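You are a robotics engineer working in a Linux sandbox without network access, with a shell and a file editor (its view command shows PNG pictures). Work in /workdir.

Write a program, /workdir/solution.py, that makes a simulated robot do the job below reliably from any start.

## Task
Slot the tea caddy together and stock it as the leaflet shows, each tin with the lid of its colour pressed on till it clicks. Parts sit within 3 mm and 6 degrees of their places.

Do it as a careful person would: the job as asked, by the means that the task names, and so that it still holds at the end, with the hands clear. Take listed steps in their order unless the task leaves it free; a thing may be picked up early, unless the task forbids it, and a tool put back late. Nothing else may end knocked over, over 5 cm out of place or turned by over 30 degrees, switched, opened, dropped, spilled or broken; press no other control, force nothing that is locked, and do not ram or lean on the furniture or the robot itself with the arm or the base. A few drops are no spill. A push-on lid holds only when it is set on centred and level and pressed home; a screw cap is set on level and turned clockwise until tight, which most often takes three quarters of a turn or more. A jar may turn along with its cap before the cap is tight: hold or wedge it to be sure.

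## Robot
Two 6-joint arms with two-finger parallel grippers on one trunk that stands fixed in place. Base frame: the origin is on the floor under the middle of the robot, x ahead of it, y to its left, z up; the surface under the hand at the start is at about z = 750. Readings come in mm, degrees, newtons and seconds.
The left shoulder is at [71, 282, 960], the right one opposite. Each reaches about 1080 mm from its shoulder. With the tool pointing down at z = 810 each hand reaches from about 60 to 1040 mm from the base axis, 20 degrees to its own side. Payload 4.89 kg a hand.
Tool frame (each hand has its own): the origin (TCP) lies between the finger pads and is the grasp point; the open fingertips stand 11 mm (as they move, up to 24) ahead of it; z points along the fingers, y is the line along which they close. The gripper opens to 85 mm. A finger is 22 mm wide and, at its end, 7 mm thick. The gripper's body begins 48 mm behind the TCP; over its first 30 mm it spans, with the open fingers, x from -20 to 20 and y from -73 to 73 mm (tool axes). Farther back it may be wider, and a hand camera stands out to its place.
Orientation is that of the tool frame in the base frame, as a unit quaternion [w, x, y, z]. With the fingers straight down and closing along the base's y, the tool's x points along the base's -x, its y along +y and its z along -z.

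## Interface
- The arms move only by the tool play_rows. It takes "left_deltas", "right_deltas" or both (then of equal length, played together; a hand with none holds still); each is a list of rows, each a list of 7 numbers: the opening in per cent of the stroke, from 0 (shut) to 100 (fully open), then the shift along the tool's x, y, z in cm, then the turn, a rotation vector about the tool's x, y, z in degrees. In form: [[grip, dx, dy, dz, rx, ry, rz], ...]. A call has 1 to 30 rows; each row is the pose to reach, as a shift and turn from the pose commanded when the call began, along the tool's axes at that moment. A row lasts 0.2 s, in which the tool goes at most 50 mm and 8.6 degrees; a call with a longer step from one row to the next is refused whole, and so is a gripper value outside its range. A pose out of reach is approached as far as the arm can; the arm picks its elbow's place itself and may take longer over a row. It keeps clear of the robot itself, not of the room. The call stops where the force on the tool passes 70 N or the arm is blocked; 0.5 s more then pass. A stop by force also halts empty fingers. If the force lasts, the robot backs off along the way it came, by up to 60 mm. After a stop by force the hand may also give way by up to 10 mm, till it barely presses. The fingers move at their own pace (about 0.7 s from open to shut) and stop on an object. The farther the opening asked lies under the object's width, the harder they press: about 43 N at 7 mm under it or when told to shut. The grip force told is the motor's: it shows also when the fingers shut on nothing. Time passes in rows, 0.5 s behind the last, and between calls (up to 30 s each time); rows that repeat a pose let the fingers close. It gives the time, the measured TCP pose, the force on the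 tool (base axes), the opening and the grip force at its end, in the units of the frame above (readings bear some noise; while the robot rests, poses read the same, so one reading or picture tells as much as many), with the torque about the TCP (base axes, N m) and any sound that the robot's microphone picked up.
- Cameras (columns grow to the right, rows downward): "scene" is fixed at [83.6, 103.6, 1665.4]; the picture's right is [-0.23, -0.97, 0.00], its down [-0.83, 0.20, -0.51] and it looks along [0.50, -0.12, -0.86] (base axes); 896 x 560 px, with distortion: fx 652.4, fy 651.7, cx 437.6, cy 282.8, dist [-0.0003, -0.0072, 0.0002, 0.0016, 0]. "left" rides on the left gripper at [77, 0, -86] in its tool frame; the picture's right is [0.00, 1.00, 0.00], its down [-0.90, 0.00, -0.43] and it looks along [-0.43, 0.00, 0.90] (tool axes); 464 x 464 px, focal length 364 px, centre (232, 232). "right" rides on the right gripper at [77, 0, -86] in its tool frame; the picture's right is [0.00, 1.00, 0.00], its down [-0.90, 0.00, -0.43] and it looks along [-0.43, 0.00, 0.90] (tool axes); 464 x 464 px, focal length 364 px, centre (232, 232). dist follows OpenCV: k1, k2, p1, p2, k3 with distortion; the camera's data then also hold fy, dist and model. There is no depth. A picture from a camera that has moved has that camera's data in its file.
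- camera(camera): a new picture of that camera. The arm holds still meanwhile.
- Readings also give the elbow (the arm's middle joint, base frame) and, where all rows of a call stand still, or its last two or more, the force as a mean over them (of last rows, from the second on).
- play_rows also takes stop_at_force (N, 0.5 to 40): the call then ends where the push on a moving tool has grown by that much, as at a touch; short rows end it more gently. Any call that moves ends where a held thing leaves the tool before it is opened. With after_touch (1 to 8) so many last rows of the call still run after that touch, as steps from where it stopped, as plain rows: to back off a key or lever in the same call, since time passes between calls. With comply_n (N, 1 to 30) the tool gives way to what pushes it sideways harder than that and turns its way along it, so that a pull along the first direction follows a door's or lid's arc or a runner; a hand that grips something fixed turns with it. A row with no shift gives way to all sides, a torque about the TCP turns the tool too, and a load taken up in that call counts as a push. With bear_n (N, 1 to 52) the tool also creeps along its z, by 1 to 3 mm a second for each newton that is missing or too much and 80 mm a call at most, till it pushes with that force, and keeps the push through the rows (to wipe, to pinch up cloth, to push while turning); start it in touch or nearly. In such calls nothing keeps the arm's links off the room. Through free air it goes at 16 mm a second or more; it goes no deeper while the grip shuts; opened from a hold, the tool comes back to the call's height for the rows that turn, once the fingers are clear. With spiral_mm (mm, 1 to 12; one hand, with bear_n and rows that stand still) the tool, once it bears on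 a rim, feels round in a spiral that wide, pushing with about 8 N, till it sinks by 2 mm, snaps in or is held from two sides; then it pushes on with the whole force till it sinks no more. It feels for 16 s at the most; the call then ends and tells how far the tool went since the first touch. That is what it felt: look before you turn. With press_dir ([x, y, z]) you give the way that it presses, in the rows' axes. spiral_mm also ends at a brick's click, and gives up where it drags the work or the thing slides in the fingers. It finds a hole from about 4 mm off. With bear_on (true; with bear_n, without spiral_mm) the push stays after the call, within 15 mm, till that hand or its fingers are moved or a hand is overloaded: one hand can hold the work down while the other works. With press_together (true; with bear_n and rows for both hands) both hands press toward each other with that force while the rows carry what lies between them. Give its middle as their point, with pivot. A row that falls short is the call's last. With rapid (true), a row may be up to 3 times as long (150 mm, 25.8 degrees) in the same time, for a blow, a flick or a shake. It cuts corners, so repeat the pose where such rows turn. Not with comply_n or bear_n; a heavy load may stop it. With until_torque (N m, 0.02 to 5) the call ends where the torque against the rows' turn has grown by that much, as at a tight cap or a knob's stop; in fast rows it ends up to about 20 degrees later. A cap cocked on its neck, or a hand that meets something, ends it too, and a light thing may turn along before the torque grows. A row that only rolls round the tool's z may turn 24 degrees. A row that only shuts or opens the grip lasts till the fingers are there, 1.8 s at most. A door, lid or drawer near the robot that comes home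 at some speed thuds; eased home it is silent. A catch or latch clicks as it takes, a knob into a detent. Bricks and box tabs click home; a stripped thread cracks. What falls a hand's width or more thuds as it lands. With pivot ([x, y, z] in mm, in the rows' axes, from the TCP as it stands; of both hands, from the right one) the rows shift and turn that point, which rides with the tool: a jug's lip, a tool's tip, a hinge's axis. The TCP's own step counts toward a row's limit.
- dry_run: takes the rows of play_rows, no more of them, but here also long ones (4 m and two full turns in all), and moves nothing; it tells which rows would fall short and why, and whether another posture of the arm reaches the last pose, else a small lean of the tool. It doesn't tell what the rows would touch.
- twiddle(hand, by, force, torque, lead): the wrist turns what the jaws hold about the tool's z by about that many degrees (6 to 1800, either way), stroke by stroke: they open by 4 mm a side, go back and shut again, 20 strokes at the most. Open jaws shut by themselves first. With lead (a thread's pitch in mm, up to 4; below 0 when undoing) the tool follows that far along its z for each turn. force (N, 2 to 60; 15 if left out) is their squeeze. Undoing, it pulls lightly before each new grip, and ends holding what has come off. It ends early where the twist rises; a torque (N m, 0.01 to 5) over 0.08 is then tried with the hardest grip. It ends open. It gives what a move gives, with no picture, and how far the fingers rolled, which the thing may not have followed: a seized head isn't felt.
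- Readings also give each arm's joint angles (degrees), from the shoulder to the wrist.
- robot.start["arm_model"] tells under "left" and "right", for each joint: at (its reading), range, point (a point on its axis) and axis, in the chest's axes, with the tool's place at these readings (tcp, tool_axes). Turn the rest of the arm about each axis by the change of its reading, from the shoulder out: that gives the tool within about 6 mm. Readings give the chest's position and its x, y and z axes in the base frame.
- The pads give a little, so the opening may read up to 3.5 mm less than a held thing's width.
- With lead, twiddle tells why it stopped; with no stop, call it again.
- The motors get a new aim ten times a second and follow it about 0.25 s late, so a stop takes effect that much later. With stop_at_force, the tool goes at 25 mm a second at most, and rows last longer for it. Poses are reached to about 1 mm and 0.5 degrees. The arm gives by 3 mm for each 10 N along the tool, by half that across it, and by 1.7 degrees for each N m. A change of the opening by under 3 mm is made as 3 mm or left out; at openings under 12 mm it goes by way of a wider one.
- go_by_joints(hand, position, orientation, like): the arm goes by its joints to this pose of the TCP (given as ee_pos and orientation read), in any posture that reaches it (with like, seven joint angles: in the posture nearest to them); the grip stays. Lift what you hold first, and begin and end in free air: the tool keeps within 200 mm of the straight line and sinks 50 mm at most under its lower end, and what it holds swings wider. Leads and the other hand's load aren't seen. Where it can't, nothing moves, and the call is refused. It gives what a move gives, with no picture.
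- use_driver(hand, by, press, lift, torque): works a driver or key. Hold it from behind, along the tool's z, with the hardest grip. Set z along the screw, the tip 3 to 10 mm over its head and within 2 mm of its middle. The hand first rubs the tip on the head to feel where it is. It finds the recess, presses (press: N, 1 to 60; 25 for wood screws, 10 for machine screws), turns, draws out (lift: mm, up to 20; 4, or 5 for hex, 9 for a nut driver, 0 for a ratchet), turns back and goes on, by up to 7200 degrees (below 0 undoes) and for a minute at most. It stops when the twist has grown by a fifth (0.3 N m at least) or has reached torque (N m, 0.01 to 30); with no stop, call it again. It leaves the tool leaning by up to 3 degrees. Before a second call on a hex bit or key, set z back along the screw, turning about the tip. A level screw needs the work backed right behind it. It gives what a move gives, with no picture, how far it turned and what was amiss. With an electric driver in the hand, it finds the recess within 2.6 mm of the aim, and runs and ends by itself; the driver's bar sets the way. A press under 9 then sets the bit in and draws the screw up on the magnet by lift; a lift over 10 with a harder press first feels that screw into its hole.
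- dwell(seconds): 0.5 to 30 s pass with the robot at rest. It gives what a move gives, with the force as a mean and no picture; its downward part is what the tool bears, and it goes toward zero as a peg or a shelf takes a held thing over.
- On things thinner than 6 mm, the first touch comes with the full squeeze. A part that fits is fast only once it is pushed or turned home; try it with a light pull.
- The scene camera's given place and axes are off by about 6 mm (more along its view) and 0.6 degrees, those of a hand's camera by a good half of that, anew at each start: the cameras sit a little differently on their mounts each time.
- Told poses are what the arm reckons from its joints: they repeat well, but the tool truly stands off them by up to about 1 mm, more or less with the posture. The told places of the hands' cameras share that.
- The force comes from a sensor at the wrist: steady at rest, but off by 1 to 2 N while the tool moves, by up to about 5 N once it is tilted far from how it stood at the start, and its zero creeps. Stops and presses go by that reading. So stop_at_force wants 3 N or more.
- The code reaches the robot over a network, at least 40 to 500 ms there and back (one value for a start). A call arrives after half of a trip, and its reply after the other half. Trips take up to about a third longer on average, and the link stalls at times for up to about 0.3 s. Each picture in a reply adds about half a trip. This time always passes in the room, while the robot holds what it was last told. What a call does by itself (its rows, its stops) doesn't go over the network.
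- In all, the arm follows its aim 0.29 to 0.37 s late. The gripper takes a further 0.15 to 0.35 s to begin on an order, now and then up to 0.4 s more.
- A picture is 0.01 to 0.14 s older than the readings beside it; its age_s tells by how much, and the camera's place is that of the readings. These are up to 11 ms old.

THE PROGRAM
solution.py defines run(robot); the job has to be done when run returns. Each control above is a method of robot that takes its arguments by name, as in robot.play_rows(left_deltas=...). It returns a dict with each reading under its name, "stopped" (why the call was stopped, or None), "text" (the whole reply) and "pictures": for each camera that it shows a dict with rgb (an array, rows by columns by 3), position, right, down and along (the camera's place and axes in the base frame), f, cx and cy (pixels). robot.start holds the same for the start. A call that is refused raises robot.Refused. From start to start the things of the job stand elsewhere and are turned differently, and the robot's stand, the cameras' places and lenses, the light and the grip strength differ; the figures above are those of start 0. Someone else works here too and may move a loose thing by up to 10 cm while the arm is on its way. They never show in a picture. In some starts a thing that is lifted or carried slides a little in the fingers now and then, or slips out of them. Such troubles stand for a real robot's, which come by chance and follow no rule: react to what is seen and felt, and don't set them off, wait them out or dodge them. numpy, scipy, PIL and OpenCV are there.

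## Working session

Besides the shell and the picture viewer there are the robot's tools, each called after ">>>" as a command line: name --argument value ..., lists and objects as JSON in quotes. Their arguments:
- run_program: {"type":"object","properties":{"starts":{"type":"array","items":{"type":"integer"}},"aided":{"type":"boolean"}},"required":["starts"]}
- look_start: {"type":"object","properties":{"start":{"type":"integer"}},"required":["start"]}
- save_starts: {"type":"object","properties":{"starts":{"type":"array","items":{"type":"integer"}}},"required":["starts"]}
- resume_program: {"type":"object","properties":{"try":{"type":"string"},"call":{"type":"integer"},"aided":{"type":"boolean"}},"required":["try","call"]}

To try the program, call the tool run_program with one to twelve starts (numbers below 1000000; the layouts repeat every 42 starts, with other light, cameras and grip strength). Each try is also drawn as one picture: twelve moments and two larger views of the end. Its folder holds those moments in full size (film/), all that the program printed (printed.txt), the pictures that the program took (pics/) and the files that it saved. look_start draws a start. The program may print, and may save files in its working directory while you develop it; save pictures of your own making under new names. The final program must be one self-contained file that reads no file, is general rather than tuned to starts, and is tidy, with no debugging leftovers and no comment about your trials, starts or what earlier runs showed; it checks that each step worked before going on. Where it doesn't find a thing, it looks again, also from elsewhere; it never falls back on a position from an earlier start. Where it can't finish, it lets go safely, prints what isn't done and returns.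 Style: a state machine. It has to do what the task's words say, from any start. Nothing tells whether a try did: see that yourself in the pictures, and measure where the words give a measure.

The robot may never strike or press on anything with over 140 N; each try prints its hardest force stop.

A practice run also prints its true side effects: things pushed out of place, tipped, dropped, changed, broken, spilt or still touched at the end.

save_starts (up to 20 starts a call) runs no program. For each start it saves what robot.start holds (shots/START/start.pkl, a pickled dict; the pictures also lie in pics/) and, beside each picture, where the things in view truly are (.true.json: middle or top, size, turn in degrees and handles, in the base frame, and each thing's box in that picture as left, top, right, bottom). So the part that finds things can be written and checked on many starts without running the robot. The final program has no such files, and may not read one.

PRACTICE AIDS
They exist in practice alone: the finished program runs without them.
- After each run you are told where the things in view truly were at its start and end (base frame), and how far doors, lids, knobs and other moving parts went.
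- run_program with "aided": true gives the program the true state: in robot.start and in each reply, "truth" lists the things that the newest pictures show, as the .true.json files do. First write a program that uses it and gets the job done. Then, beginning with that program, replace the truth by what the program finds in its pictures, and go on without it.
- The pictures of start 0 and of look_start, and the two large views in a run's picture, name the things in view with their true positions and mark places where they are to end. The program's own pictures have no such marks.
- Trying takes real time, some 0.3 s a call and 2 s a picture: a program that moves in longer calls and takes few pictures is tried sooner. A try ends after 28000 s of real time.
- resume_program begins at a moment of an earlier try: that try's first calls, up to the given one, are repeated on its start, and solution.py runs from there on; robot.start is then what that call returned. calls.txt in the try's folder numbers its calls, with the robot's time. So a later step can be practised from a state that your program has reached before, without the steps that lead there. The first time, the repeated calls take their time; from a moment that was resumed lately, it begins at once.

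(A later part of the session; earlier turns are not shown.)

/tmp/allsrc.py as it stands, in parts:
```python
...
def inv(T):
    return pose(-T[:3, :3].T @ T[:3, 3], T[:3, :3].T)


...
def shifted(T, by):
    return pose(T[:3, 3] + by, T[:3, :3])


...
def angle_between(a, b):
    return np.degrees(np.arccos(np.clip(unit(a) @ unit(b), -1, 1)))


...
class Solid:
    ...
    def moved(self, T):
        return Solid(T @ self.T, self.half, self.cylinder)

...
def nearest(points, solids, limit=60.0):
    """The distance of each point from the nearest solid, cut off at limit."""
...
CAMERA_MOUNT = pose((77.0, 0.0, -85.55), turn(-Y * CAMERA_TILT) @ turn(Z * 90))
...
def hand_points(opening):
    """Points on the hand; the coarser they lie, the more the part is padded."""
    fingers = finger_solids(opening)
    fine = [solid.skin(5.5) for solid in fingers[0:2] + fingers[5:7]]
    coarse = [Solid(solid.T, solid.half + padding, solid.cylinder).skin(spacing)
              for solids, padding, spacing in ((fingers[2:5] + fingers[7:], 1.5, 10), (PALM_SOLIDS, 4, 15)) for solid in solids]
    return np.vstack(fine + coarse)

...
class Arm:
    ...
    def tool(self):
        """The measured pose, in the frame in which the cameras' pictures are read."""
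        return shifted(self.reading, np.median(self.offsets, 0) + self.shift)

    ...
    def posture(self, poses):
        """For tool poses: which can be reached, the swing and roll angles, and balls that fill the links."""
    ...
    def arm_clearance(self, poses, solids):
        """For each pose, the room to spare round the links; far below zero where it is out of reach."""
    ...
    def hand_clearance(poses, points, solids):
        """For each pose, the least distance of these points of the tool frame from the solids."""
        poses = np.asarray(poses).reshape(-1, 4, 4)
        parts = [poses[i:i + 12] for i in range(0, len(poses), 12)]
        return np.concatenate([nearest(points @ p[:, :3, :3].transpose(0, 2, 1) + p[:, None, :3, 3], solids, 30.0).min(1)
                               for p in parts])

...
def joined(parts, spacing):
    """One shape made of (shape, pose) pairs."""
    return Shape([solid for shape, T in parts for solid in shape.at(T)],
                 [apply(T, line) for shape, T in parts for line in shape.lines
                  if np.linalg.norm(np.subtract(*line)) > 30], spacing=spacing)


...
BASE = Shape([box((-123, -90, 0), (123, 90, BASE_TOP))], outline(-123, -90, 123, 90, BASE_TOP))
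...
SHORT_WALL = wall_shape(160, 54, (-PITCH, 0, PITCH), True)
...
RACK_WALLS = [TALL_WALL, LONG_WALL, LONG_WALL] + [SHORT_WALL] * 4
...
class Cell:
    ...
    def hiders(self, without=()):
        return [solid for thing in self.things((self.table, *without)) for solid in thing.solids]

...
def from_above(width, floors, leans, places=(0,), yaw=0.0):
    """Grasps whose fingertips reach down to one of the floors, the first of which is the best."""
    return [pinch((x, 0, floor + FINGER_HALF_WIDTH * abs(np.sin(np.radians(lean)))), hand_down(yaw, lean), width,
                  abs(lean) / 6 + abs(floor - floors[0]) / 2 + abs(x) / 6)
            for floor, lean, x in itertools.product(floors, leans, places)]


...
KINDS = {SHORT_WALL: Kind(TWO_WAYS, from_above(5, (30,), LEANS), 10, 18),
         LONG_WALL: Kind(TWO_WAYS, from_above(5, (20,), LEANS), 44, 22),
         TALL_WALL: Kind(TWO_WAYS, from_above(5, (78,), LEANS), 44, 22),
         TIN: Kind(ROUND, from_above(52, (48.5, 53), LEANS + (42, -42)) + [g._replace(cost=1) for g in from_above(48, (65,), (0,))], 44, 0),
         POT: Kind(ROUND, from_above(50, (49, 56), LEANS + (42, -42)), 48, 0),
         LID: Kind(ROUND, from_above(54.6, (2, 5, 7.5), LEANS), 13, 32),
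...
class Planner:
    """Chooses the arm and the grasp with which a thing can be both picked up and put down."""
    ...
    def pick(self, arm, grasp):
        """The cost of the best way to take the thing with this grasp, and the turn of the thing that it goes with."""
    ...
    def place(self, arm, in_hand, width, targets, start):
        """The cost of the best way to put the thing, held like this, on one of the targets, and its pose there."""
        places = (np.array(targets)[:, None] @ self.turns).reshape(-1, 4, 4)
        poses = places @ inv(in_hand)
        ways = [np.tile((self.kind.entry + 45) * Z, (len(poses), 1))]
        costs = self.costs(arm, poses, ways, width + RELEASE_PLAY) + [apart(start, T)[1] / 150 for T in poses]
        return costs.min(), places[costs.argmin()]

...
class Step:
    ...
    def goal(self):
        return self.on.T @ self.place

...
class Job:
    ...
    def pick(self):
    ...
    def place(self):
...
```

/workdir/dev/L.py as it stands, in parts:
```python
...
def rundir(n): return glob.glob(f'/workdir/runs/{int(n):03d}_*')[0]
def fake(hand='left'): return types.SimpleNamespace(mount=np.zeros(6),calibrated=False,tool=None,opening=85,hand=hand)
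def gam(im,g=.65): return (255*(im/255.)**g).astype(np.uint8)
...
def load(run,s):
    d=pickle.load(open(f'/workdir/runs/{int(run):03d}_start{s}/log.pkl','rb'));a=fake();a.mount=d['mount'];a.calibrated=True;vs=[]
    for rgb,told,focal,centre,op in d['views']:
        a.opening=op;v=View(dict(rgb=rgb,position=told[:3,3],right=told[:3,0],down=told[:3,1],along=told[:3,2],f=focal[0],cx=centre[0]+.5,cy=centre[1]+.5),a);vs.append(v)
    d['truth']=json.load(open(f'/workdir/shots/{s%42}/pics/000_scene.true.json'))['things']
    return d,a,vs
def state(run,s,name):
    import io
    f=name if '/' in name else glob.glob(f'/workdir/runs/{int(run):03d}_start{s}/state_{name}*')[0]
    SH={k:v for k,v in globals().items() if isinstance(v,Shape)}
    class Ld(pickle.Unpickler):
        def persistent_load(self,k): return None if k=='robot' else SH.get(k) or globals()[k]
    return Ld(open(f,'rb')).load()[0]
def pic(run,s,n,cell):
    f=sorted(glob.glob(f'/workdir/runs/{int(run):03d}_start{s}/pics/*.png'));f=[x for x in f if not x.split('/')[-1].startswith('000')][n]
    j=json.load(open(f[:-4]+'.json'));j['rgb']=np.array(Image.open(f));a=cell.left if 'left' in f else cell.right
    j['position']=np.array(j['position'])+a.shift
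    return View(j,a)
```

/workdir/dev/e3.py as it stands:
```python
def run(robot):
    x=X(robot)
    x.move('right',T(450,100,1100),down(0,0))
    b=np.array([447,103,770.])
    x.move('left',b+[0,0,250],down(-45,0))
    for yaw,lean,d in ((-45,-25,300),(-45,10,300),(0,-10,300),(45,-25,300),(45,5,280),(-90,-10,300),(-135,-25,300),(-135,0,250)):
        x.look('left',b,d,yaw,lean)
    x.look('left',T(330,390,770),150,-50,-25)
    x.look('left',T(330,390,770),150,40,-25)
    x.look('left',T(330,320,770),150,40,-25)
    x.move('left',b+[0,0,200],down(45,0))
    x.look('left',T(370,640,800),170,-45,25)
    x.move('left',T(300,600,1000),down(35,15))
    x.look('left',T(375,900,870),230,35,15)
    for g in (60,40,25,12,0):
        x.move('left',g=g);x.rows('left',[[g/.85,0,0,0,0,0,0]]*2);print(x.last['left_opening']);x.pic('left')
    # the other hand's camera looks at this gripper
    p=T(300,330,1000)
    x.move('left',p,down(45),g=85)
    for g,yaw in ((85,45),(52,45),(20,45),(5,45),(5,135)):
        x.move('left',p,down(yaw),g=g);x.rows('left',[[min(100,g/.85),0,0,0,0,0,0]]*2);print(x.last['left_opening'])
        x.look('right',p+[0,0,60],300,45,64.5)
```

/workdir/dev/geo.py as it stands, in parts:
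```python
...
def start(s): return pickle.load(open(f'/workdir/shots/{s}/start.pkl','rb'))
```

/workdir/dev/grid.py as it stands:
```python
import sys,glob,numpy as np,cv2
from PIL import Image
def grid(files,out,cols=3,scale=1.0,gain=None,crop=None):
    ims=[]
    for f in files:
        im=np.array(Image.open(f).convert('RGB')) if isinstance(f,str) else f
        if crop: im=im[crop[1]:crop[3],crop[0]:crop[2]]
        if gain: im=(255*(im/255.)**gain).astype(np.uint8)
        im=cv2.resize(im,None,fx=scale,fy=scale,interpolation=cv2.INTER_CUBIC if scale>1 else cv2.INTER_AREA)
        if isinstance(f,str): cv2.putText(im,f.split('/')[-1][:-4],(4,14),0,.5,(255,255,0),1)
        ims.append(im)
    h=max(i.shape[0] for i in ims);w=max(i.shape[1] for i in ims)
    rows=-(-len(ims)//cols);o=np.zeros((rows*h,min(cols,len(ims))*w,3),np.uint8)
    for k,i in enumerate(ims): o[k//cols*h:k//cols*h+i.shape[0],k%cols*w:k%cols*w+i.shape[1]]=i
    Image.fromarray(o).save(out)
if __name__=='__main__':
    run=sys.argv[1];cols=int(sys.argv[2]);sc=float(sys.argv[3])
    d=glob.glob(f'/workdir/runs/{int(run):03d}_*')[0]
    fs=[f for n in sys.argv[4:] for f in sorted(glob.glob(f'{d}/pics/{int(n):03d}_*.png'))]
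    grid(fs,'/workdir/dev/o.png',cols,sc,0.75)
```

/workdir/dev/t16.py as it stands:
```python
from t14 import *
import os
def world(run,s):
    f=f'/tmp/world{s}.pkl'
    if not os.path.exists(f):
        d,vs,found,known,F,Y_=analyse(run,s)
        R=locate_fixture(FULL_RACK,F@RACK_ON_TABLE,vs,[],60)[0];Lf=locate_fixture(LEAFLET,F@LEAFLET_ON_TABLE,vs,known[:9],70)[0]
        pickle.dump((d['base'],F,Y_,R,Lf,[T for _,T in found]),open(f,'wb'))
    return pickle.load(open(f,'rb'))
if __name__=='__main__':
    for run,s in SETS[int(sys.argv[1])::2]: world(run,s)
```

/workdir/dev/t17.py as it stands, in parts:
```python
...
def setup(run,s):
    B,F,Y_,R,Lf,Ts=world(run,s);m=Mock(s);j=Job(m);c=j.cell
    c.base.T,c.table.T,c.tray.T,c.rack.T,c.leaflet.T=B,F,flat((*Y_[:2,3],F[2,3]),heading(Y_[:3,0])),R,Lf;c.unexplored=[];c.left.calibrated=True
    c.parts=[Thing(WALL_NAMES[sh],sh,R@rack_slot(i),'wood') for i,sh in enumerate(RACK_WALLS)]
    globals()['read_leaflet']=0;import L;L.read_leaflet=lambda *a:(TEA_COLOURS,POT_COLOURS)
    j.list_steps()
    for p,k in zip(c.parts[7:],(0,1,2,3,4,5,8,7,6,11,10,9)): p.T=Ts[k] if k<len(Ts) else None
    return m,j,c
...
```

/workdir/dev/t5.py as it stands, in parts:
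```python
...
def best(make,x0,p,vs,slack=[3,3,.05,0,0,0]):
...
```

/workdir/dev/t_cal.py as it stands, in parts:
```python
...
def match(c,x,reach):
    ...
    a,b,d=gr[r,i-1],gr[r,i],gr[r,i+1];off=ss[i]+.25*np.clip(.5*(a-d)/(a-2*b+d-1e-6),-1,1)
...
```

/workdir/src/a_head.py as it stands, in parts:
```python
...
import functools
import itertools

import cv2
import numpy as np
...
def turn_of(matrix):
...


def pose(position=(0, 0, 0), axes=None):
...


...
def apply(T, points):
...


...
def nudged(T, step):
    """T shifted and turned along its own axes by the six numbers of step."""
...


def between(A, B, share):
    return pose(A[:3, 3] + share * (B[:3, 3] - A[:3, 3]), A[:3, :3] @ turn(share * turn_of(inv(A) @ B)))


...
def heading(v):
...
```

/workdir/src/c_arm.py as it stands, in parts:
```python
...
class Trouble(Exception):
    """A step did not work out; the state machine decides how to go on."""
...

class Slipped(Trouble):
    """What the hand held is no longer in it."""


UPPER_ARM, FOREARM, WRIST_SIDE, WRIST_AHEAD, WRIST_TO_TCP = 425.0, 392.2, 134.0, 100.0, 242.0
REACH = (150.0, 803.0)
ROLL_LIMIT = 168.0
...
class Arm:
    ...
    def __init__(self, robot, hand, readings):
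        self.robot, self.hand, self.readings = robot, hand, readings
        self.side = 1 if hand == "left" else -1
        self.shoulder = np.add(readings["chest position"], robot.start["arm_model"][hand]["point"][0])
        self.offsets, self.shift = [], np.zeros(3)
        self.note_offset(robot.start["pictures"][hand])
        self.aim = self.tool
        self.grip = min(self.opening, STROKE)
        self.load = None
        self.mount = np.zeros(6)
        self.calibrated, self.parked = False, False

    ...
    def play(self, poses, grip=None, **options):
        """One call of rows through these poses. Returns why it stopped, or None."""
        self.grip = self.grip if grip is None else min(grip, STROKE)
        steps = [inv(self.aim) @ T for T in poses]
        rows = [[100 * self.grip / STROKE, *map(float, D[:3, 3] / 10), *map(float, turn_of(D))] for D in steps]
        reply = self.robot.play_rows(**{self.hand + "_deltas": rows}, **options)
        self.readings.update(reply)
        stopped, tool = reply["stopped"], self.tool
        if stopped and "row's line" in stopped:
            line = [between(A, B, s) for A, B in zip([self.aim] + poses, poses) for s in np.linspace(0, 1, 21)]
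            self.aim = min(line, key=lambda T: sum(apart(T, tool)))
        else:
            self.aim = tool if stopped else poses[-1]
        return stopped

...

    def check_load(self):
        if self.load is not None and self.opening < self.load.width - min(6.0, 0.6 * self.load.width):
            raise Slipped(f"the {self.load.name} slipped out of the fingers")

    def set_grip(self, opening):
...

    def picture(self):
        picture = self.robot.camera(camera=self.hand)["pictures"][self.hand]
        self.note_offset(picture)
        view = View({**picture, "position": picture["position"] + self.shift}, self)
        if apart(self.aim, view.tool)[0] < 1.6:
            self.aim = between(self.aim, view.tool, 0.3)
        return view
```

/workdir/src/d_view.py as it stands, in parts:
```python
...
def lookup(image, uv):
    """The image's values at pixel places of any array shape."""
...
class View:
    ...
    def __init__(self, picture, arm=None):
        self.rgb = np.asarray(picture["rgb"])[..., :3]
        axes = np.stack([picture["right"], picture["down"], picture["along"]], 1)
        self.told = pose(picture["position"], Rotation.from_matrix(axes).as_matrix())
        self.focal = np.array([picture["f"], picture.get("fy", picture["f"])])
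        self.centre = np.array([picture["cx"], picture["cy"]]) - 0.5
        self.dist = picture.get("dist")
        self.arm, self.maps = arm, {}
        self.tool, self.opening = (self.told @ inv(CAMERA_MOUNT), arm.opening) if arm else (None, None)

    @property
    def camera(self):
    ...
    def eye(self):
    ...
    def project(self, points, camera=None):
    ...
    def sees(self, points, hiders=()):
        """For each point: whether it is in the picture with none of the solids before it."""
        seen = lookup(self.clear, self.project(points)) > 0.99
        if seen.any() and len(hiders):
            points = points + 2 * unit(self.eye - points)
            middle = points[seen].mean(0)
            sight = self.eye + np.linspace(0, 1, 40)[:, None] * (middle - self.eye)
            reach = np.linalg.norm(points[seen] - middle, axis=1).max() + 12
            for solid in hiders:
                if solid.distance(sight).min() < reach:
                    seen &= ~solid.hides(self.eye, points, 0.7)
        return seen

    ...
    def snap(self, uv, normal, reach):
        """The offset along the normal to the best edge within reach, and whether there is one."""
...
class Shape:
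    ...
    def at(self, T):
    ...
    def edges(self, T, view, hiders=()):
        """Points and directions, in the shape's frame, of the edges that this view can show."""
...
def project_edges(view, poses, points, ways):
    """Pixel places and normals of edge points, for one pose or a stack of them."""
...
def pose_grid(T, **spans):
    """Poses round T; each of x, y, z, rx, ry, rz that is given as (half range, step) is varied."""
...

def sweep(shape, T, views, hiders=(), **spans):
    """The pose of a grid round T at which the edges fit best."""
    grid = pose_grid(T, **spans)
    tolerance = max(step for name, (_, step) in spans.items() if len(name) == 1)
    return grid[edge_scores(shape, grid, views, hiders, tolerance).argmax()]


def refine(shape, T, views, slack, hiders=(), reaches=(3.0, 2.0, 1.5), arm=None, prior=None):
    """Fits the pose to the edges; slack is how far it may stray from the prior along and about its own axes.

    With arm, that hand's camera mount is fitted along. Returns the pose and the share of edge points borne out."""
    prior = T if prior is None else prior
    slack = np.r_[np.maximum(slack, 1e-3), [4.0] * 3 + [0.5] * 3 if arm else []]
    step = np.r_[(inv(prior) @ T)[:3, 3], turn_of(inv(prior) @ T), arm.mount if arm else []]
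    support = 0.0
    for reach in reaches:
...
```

View /workdir/dev/o.png

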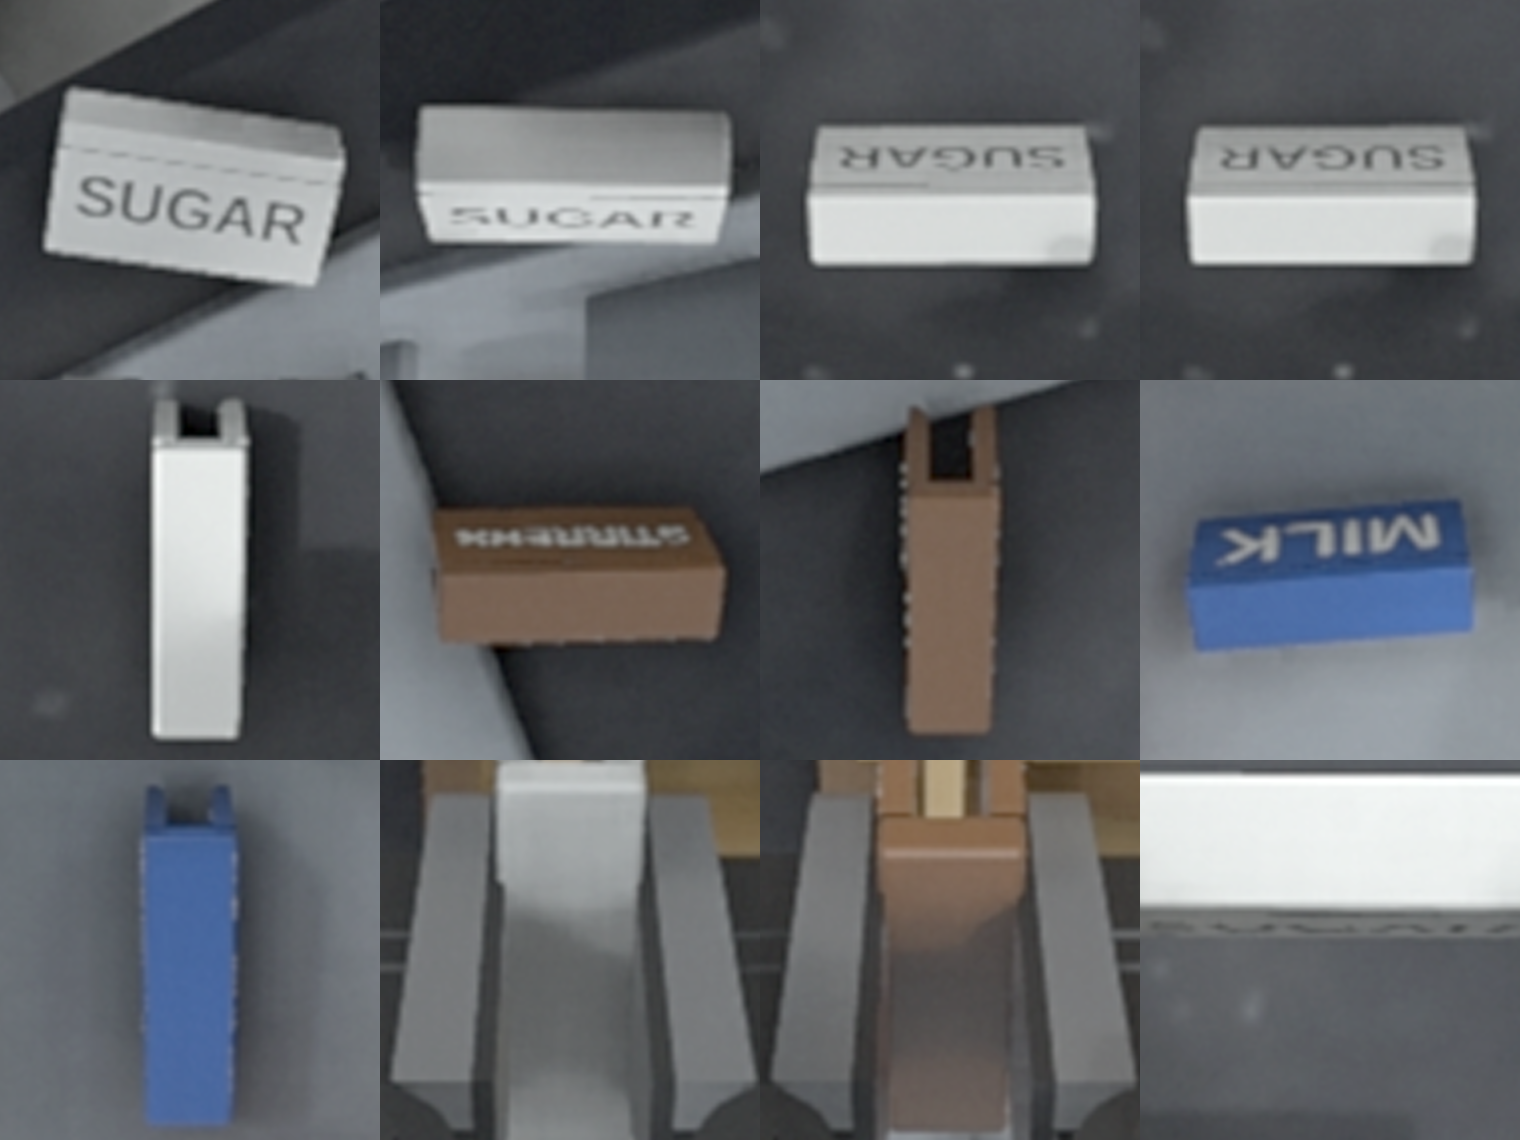

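```bash
cd /workdir/dev; cat > t20.py <<'E'
import sys;sys.argv=['x']
from t17 import *
m,j,c=setup(11,20);st=j.steps[0];arm=c.left;print(arm.shoulder,st.goal[:3,3],c.rack.T[:3,3])
P=Planner(c,st.thing)
for g in KINDS[SHORT_WALL].grasps:
  for t in P.turns:
    T=st.goal@t@g.tool;out=[]
    for U in (T,shifted(T,55*Z)):
        r,sw,ro,ce,ra=arm.posture(U)
        sp=(nearest(ce[:,3:],P.room,130.)-ra[3:])
        out.append((bool(r[0]),int(sw[0]),int(ro[0]),int(sp.min()),int(sp.argmin())+3,int(arm.arm_clearance(U,P.room)[0]),int(arm.hand_clearance(U,hand_points(11),P.room)[0])))
    print(round(angle_between(T[:3,2],-Z)),T[:3,0].round(1),T[:3,2].round(1),out)
E
python t20.py
```

```text
[ 59.9 420.  959.9] [244.33 363.81 759.05] [371.19 589.66 748.4 ]
0 [-0. -1. -0.] [-0.  0. -1.] [(False, 26, 60, 62, 7, -1000, 19), (True, 26, 60, 62, 7, -12, 30)]
0 [0. 1. 0.] [-0.  0. -1.] [(False, 26, -119, 62, 7, -1000, 19), (True, 26, -119, 62, 7, -12, 30)]
15 [-0.  -1.  -0.3] [ 0.   0.3 -1. ] [(False, 2, 84, 62, 7, -1000, 19), (True, 2, 84, 62, 7, 29, 30)]
15 [ 0.   1.  -0.3] [-0.  -0.3 -1. ] [(False, 49, -142, -23, 7, -1000, 1), (True, 49, -142, -43, 7, -55, 30)]
15 [-0.  -1.   0.3] [-0.  -0.3 -1. ] [(False, 49, 37, -23, 7, -1000, 19), (True, 49, 37, -43, 7, -55, 30)]
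15 [0.  1.  0.3] [ 0.   0.3 -1. ] [(False, 2, -95, 62, 7, -1000, 19), (True, 2, -95, 62, 7, 29, 30)]
30 [-0.  -0.9 -0.5] [ 0.   0.5 -0.9] [(False, -15, 105, 62, 7, -1000, 19), (True, -15, 105, 62, 7, 50, 30)]
30 [ 0.   0.9 -0.5] [-0.  -0.5 -0.9] [(False, 62, -158, 60, 7, -1000, -1), (True, 62, -158, 8, 7, -54, 24)]
30 [-0.  -0.9  0.5] [-0.  -0.5 -0.9] [(False, 62, 21, 60, 7, -1000, 4), (True, 62, 21, 8, 7, -54, 30)]
30 [0.  0.9 0.5] [ 0.   0.5 -0.9] [(False, -15, -74, 62, 7, -1000, 19), (True, -15, -74, 62, 7, 50, 30)]
```

View /workdir/shots/20/pics/000_scene.png

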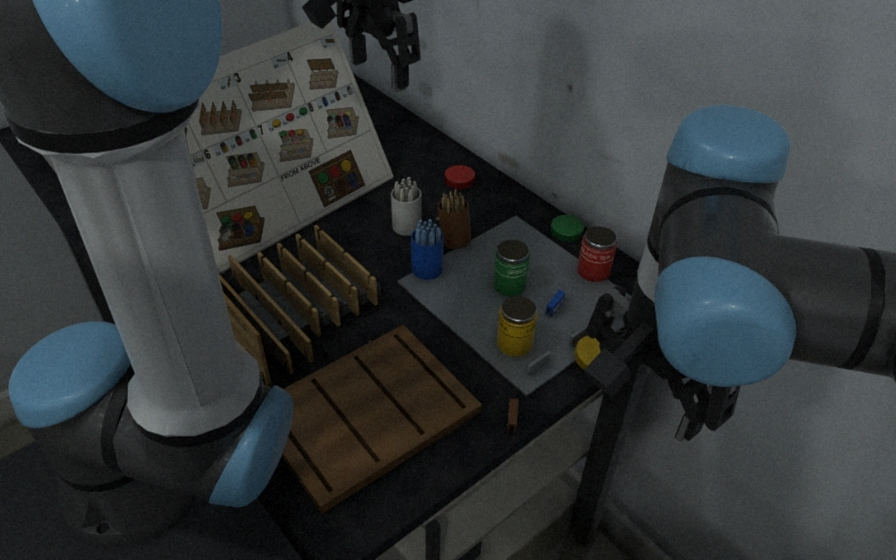

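```bash
cd /workdir/dev; cat > t20.py <<'E'
import sys;sys.argv=['x']
from t17 import *
m,j,c=setup(11,20);st=j.steps[0];arm=c.left;print(m.start['arm_model']['left']['range'])
P=Planner(c,st.thing)
for g in from_above(5,(30,24),(30,-30,38,-38,45,-45,55,-55)):
  print(round(angle_between(g.tool[:3,2],-Z)),round(P.pick(arm,g)[0],1),round(P.place(arm,inv(g.tool),5,[st.goal],arm.aim)[0],1),end=' | ')
  P.picks={}
E
python t20.py
```

```text
[[-170.0, 170.0], [-95.0, 112.0], [0.0, 0.0], [2.0, 164.0], [-66.0, 273.0], [-170.0, 170.0], [-175.0, 175.0]]
30 2.7 inf | 30 2.7 inf | 38 3.2 2.6 | 38 3.2 2.7 | 45 inf 2.6 | 45 inf 2.7 | 55 inf 2.7 | 55 inf 2.7 | 30 5.8 inf | 30 5.8 inf | 38 inf 2.6 | 38 inf 2.7 | 45 inf 2.6 | 45 inf 2.7 | 55 inf 2.7 | 55 inf 2.7 | 
```

```bash
cd /workdir; cp -r src dev/src_v1; python - <<'E'
import re
def sub(f,a,b,n=1):
    s=open(f).read(); assert s.count(a)>=1,(f,a); open(f,'w').write(s.replace(a,b) if n==0 else s.replace(a,b,n))
f='src/a_head.py'
sub(f,"import itertools\n","import itertools\nimport re\n")
sub(f,'''def between(A, B, share):''','''def stepped(T, step, about):
    """T carried along as the pose about is nudged by step."""
    return nudged(about, step) @ inv(about) @ T


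def between(A, B, share):''')

f='src/c_arm.py'
sub(f,'''class Slipped(Trouble):
    """What the hand held is no longer in it."""


''','')
sub(f,"REACH = (150.0, 803.0)","REACH = (138.0, 803.0)")
sub(f,"        self.load = None\n","        self.load, self.heard = None, []\n")
sub(f,'''        stopped, tool = reply["stopped"], self.tool
''','''        self.heard += re.findall(r"heard: (.*)", reply["text"])
        stopped, tool = reply["stopped"], self.tool
''')
sub(f,'''    def check_load(self):
        if self.load is not None and self.opening < self.load.width - min(6.0, 0.6 * self.load.width):
            raise Slipped(f"the {self.load.name} slipped out of the fingers")
''','''    def holds(self, width):
        """Whether the fingers have stopped on something of about that width."""
        return width - min(6.0, 0.6 * width) < self.opening < width + 3

    def check_load(self):
        if self.load is not None and not self.holds(self.load.width):
            raise Trouble(f"the {self.load.name} slipped out of the fingers")
''')
sub(f,'''    def picture(self):''','''    def grope(self, radius):
        """Bears down lightly and feels round in a spiral until what is held sinks in."""
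        down = self.aim[:3, :3].T @ -Z
        self.play([self.aim] * 2, bear_n=10, spiral_mm=radius, press_dir=[float(v) for v in down])
        self.aim = self.tool
        self.check_load()

    def picture(self):''')

f='src/d_view.py'
sub(f,'''        self.tool, self.opening = (self.told @ inv(CAMERA_MOUNT), arm.opening) if arm else (None, None)
''','''        self.tool, self.opening = (self.told @ inv(CAMERA_MOUNT), arm.opening) if arm else (None, None)
        self.held = arm.load.shape.at(self.tool @ arm.load.in_hand) if arm and arm.load else []
''')
sub(f,'''        seen = lookup(self.clear, self.project(points)) > 0.99
        if seen.any() and len(hiders):''','''        seen, hiders = lookup(self.clear, self.project(points)) > 0.99, [*hiders, *self.held]
        if seen.any() and hiders:''')
sub(f,'''def sweep(shape, T, views, hiders=(), **spans):
    """The pose of a grid round T at which the edges fit best."""
    grid = pose_grid(T, **spans)
''','''def sweep(shape, T, views, hiders=(), about=None, **spans):
    """The pose of a grid round T, along its own axes or those of about, at which the edges fit best."""
    about = T if about is None else about
    grid = pose_grid(about, **spans) @ inv(about) @ T
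''')
s=open(f).read()
i=s.index('def refine(')
s=s[:i]+'''def refine(shape, start, views, slack, hiders=(), reaches=(3.0, 2.0, 1.5), arm=None, about=None):
    """Fits the pose to the edges; slack is how far it may stray along and about its own axes or those of about.

    With arm, that hand's camera mount is fitted along. Returns the pose and the share of edge points borne out."""
    about = start if about is None else about
    slack = np.r_[np.maximum(slack, 1e-3), [4.0] * 3 + [0.5] * 3 if arm else []]
    step = np.r_[np.zeros(6), arm.mount if arm else []]
    support = 0.0
    for reach in reaches:
        T, matches, count = stepped(start, step, about), [], 0
        for view in views:
            points, ways = shape.edges(T, view, hiders)
            count += len(points)
            if len(points):
                uv, normal = project_edges(view, T, points, ways)
                offset, weight = view.snap(uv, normal, reach)
                matches.append((view, points, uv + normal * offset[:, None], normal, weight))
        if count < 8:
            return T, 0.0

        def misses(step):
            T = stepped(start, step, about)
            return np.concatenate([((view.project(apply(T, points), nudged(view.told, step[6:]) if arm else None) - found)
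                                    * normal).sum(1) for view, points, found, normal, _ in matches])

        weights = np.concatenate([match[4] for match in matches])
        miss = misses(step)
        slopes = np.stack([(misses(step + 0.01 * e) - miss) / 0.01 for e in np.eye(len(step))], 1)
        change = np.zeros(len(step))
        for k in range(6):
            w = weights / (1 + ((miss + slopes @ change) / (reach / min(1 + k, 3.5))) ** 2)
            change = -np.linalg.solve((slopes.T * w) @ slopes + np.diag(slack ** -2.0), (slopes.T * w) @ miss + step / slack ** 2)
        step = step + change
        support = ((np.abs(miss + slopes @ change) < 0.9) & (weights > 0.15)).sum() / max(count, 20)
        if arm:
            arm.mount = step[6:]
    return stepped(start, step, about), support

'''
open(f,'w').write(s)
sub('dev/L.py',"tool=None,opening=85,hand=hand)","tool=None,opening=85,hand=hand,load=None)")
E
cat > dev/t21.py <<'E'
from L import *
# caddy joint fit and in-hand fits on run 13
import re
fs=sorted(glob.glob('/workdir/runs/013_start0/state_*_check.pkl'))
txt=open('/workdir/runs/013_start0/printed.txt').read()
pics=[int(x) for x in re.findall(r'pic (\d+)',txt)];pics.remove(37);
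ref=None
for f,p in zip(fs,pics):
    j=state(13,0,f);c=j.cell;th=j.thing;n=int(f.split('_')[-2])
    jp=state(13,0,[g for g in sorted(glob.glob('/workdir/runs/013_start0/state_*_place.pkl')) if g<f][-1])
    if ref is None: ref=c.base.T
    walls=[s for s in j.steps if s.done and s.thing.shape in RACK_WALLS]
    sh=joined([(BASE,np.eye(4))]+[(s.thing.shape,s.place) for s in walls],4)
    sh.detail=BASE.solids+[d.moved(s.place) for s in walls for d in s.thing.shape.detail]
    hid=c.hiders([c.base,th]+[s.thing for s in walls]);out=[]
    a=jp.cell.left;a.readings['left_opening']=jp.thing.width
    vh=pic(13,0,p+2,jp.cell);c.left.readings['left_opening']=jp.thing.width+6.5;vc=pic(13,0,p+3,c)
    for v,h in ((vh,hid),(vc,hid+th.solids)):
        k=len(sh.edges(ref,v,h)[0]);T,s=refine(sh,ref,[v],(1.5,1.5,0,0,0,.5),h,(4,2.5,1.5));D=inv(ref)@T
        out.append(f'{k:4d} {s:.2f} {D[:2,3].round(1)} {heading(D[:3,0]):.2f}')
    vh.held=[];T0=vh.tool@jp.thing.in_hand;ab=vh.tool@pose(12*Z)
    T,s=refine(th.shape,T0,[vh],(1.5,0,1.5,0,1.5,0),reaches=(5,3,2),about=ab);D=inv(ab)@T@inv(T0)@ab
    print(th.name[:12].ljust(12),*out,f'hand {s:.2f}',D[:3,3].round(1),turn_of(D)[1].round(1),sep=' | ')
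E
cd dev; python t21.py
```

```text
short wall   |   86 1.00 [ 0. -0.] -0.03 |  121 1.00 [-0.3 -0.1] 0.02 | hand 0.79 | [-0.1 -0.   0.4] | -0.6
short wall   |  159 0.93 [0.  0.3] 0.08 |  231 0.97 [-0.2  0.1] 0.01 | hand 0.40 | [ 0.3 -0.   0.3] | -0.2
short wall   |  200 0.96 [-0.1  0.5] 0.03 |  279 0.98 [0.2 0.2] 0.06 | hand 0.62 | [ 0.  -0.  -0.2] | -0.7
short wall   |  163 0.85 [-0.3  0.4] 0.03 |  234 0.92 [0.  0.1] 0.11 | hand 0.57 | [ 0.3 -0.   1. ] | -0.3
long wall    |  201 0.92 [0.2 0.1] 0.12 |  346 0.84 [0.3 0.1] 0.00 | hand 0.61 | [-0.  -0.   0.7] | -0.2
tall wall    |    0 0.00 [0. 0.] 0.00 |  161 0.86 [-0.4  0.2] 0.03 | hand 0.66 | [ 0.  -0.   0.4] | 0.1
long wall    |  373 0.87 [ 0.  -0.1] -0.04 |  621 0.92 [0.3 0. ] -0.04 | hand 0.82 | [-0.  -0.   0.5] | -0.1
tall wall    |  546 0.93 [0.  0.2] -0.06 |  776 0.92 [0.1 0.4] -0.04 | hand 0.91 | [-0.  -0.   0.8] | -0.0
white name c |    0 0.00 [0. 0.] 0.00 |    0 0.00 [0. 0.] 0.00 | hand 0.98 | [-1.4 -0.   0.2] | 0.8
white name c |  390 0.89 [-0.1  0.3] -0.00 |  451 0.89 [0.3 0.2] -0.02 | hand 0.76 | [-0.2 -0.   0.8] | 2.2
brown name c |  357 0.89 [-0.1  0.3] -0.10 |  528 0.91 [0.4 0.3] -0.08 | hand 0.69 | [ 0.1 -0.   0. ] | 0.4
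blue name cl |  280 0.89 [0.1 0.2] -0.08 |  421 0.88 [0.6 0.3] -0.04 | hand 0.79 | [-0.  -0.  -0.3] | 1.5
green tin    |  416 0.88 [0.3 0.7] 0.08 |  568 0.90 [-0.1  0.1] 0.06 | hand 0.80 | [-0.1 -0.   1. ] | 0.2
red tin      |  270 0.92 [-0.3  0.5] -0.04 |  588 0.90 [-0.1  0.3] -0.01 | hand 0.74 | [-0.6  0.   0.6] | -0.0
yellow tin   |  415 0.93 [-0.   0.2] -0.01 |  512 0.90 [0.2 0.2] 0.05 | hand 0.86 | [ 0.  -0.   0.8] | -0.2
green lid    |  279 0.90 [-0.1  0. ] -0.07 |  503 0.92 [-0.   0.1] 0.01 | hand 0.87 | [ 0.  -0.  -0.4] | 1.4
red lid      |  338 0.94 [0.1 0.2] -0.08 |  602 0.91 [0.1 0.4] 0.01 | hand 0.85 | [-0.4 -0.  -0.6] | -0.4
yellow lid   |  394 0.83 [0.1 0.5] -0.08 |  607 0.86 [0.6 0.4] -0.10 | hand 0.96 | [ 0.6 -0.   0.2] | 0.4
white pot    |  383 0.82 [0.5 0.5] -0.04 |  517 0.86 [0.2 0.2] 0.01 | hand 0.94 | [ 0.  -0.  -0.7] | -0.4
brown pot    |  352 0.91 [0.4 0.3] -0.07 |  609 0.91 [0.4 0.3] -0.00 | hand 0.75 | [-0.7 -0.   0.9] | 0.2
blue pot     |  463 0.81 [0.5 0.2] 0.08 |  520 0.81 [0.2 0. ] 0.12 | hand 0.99 | [ 1.  -0.  -1.3] | -0.1
```

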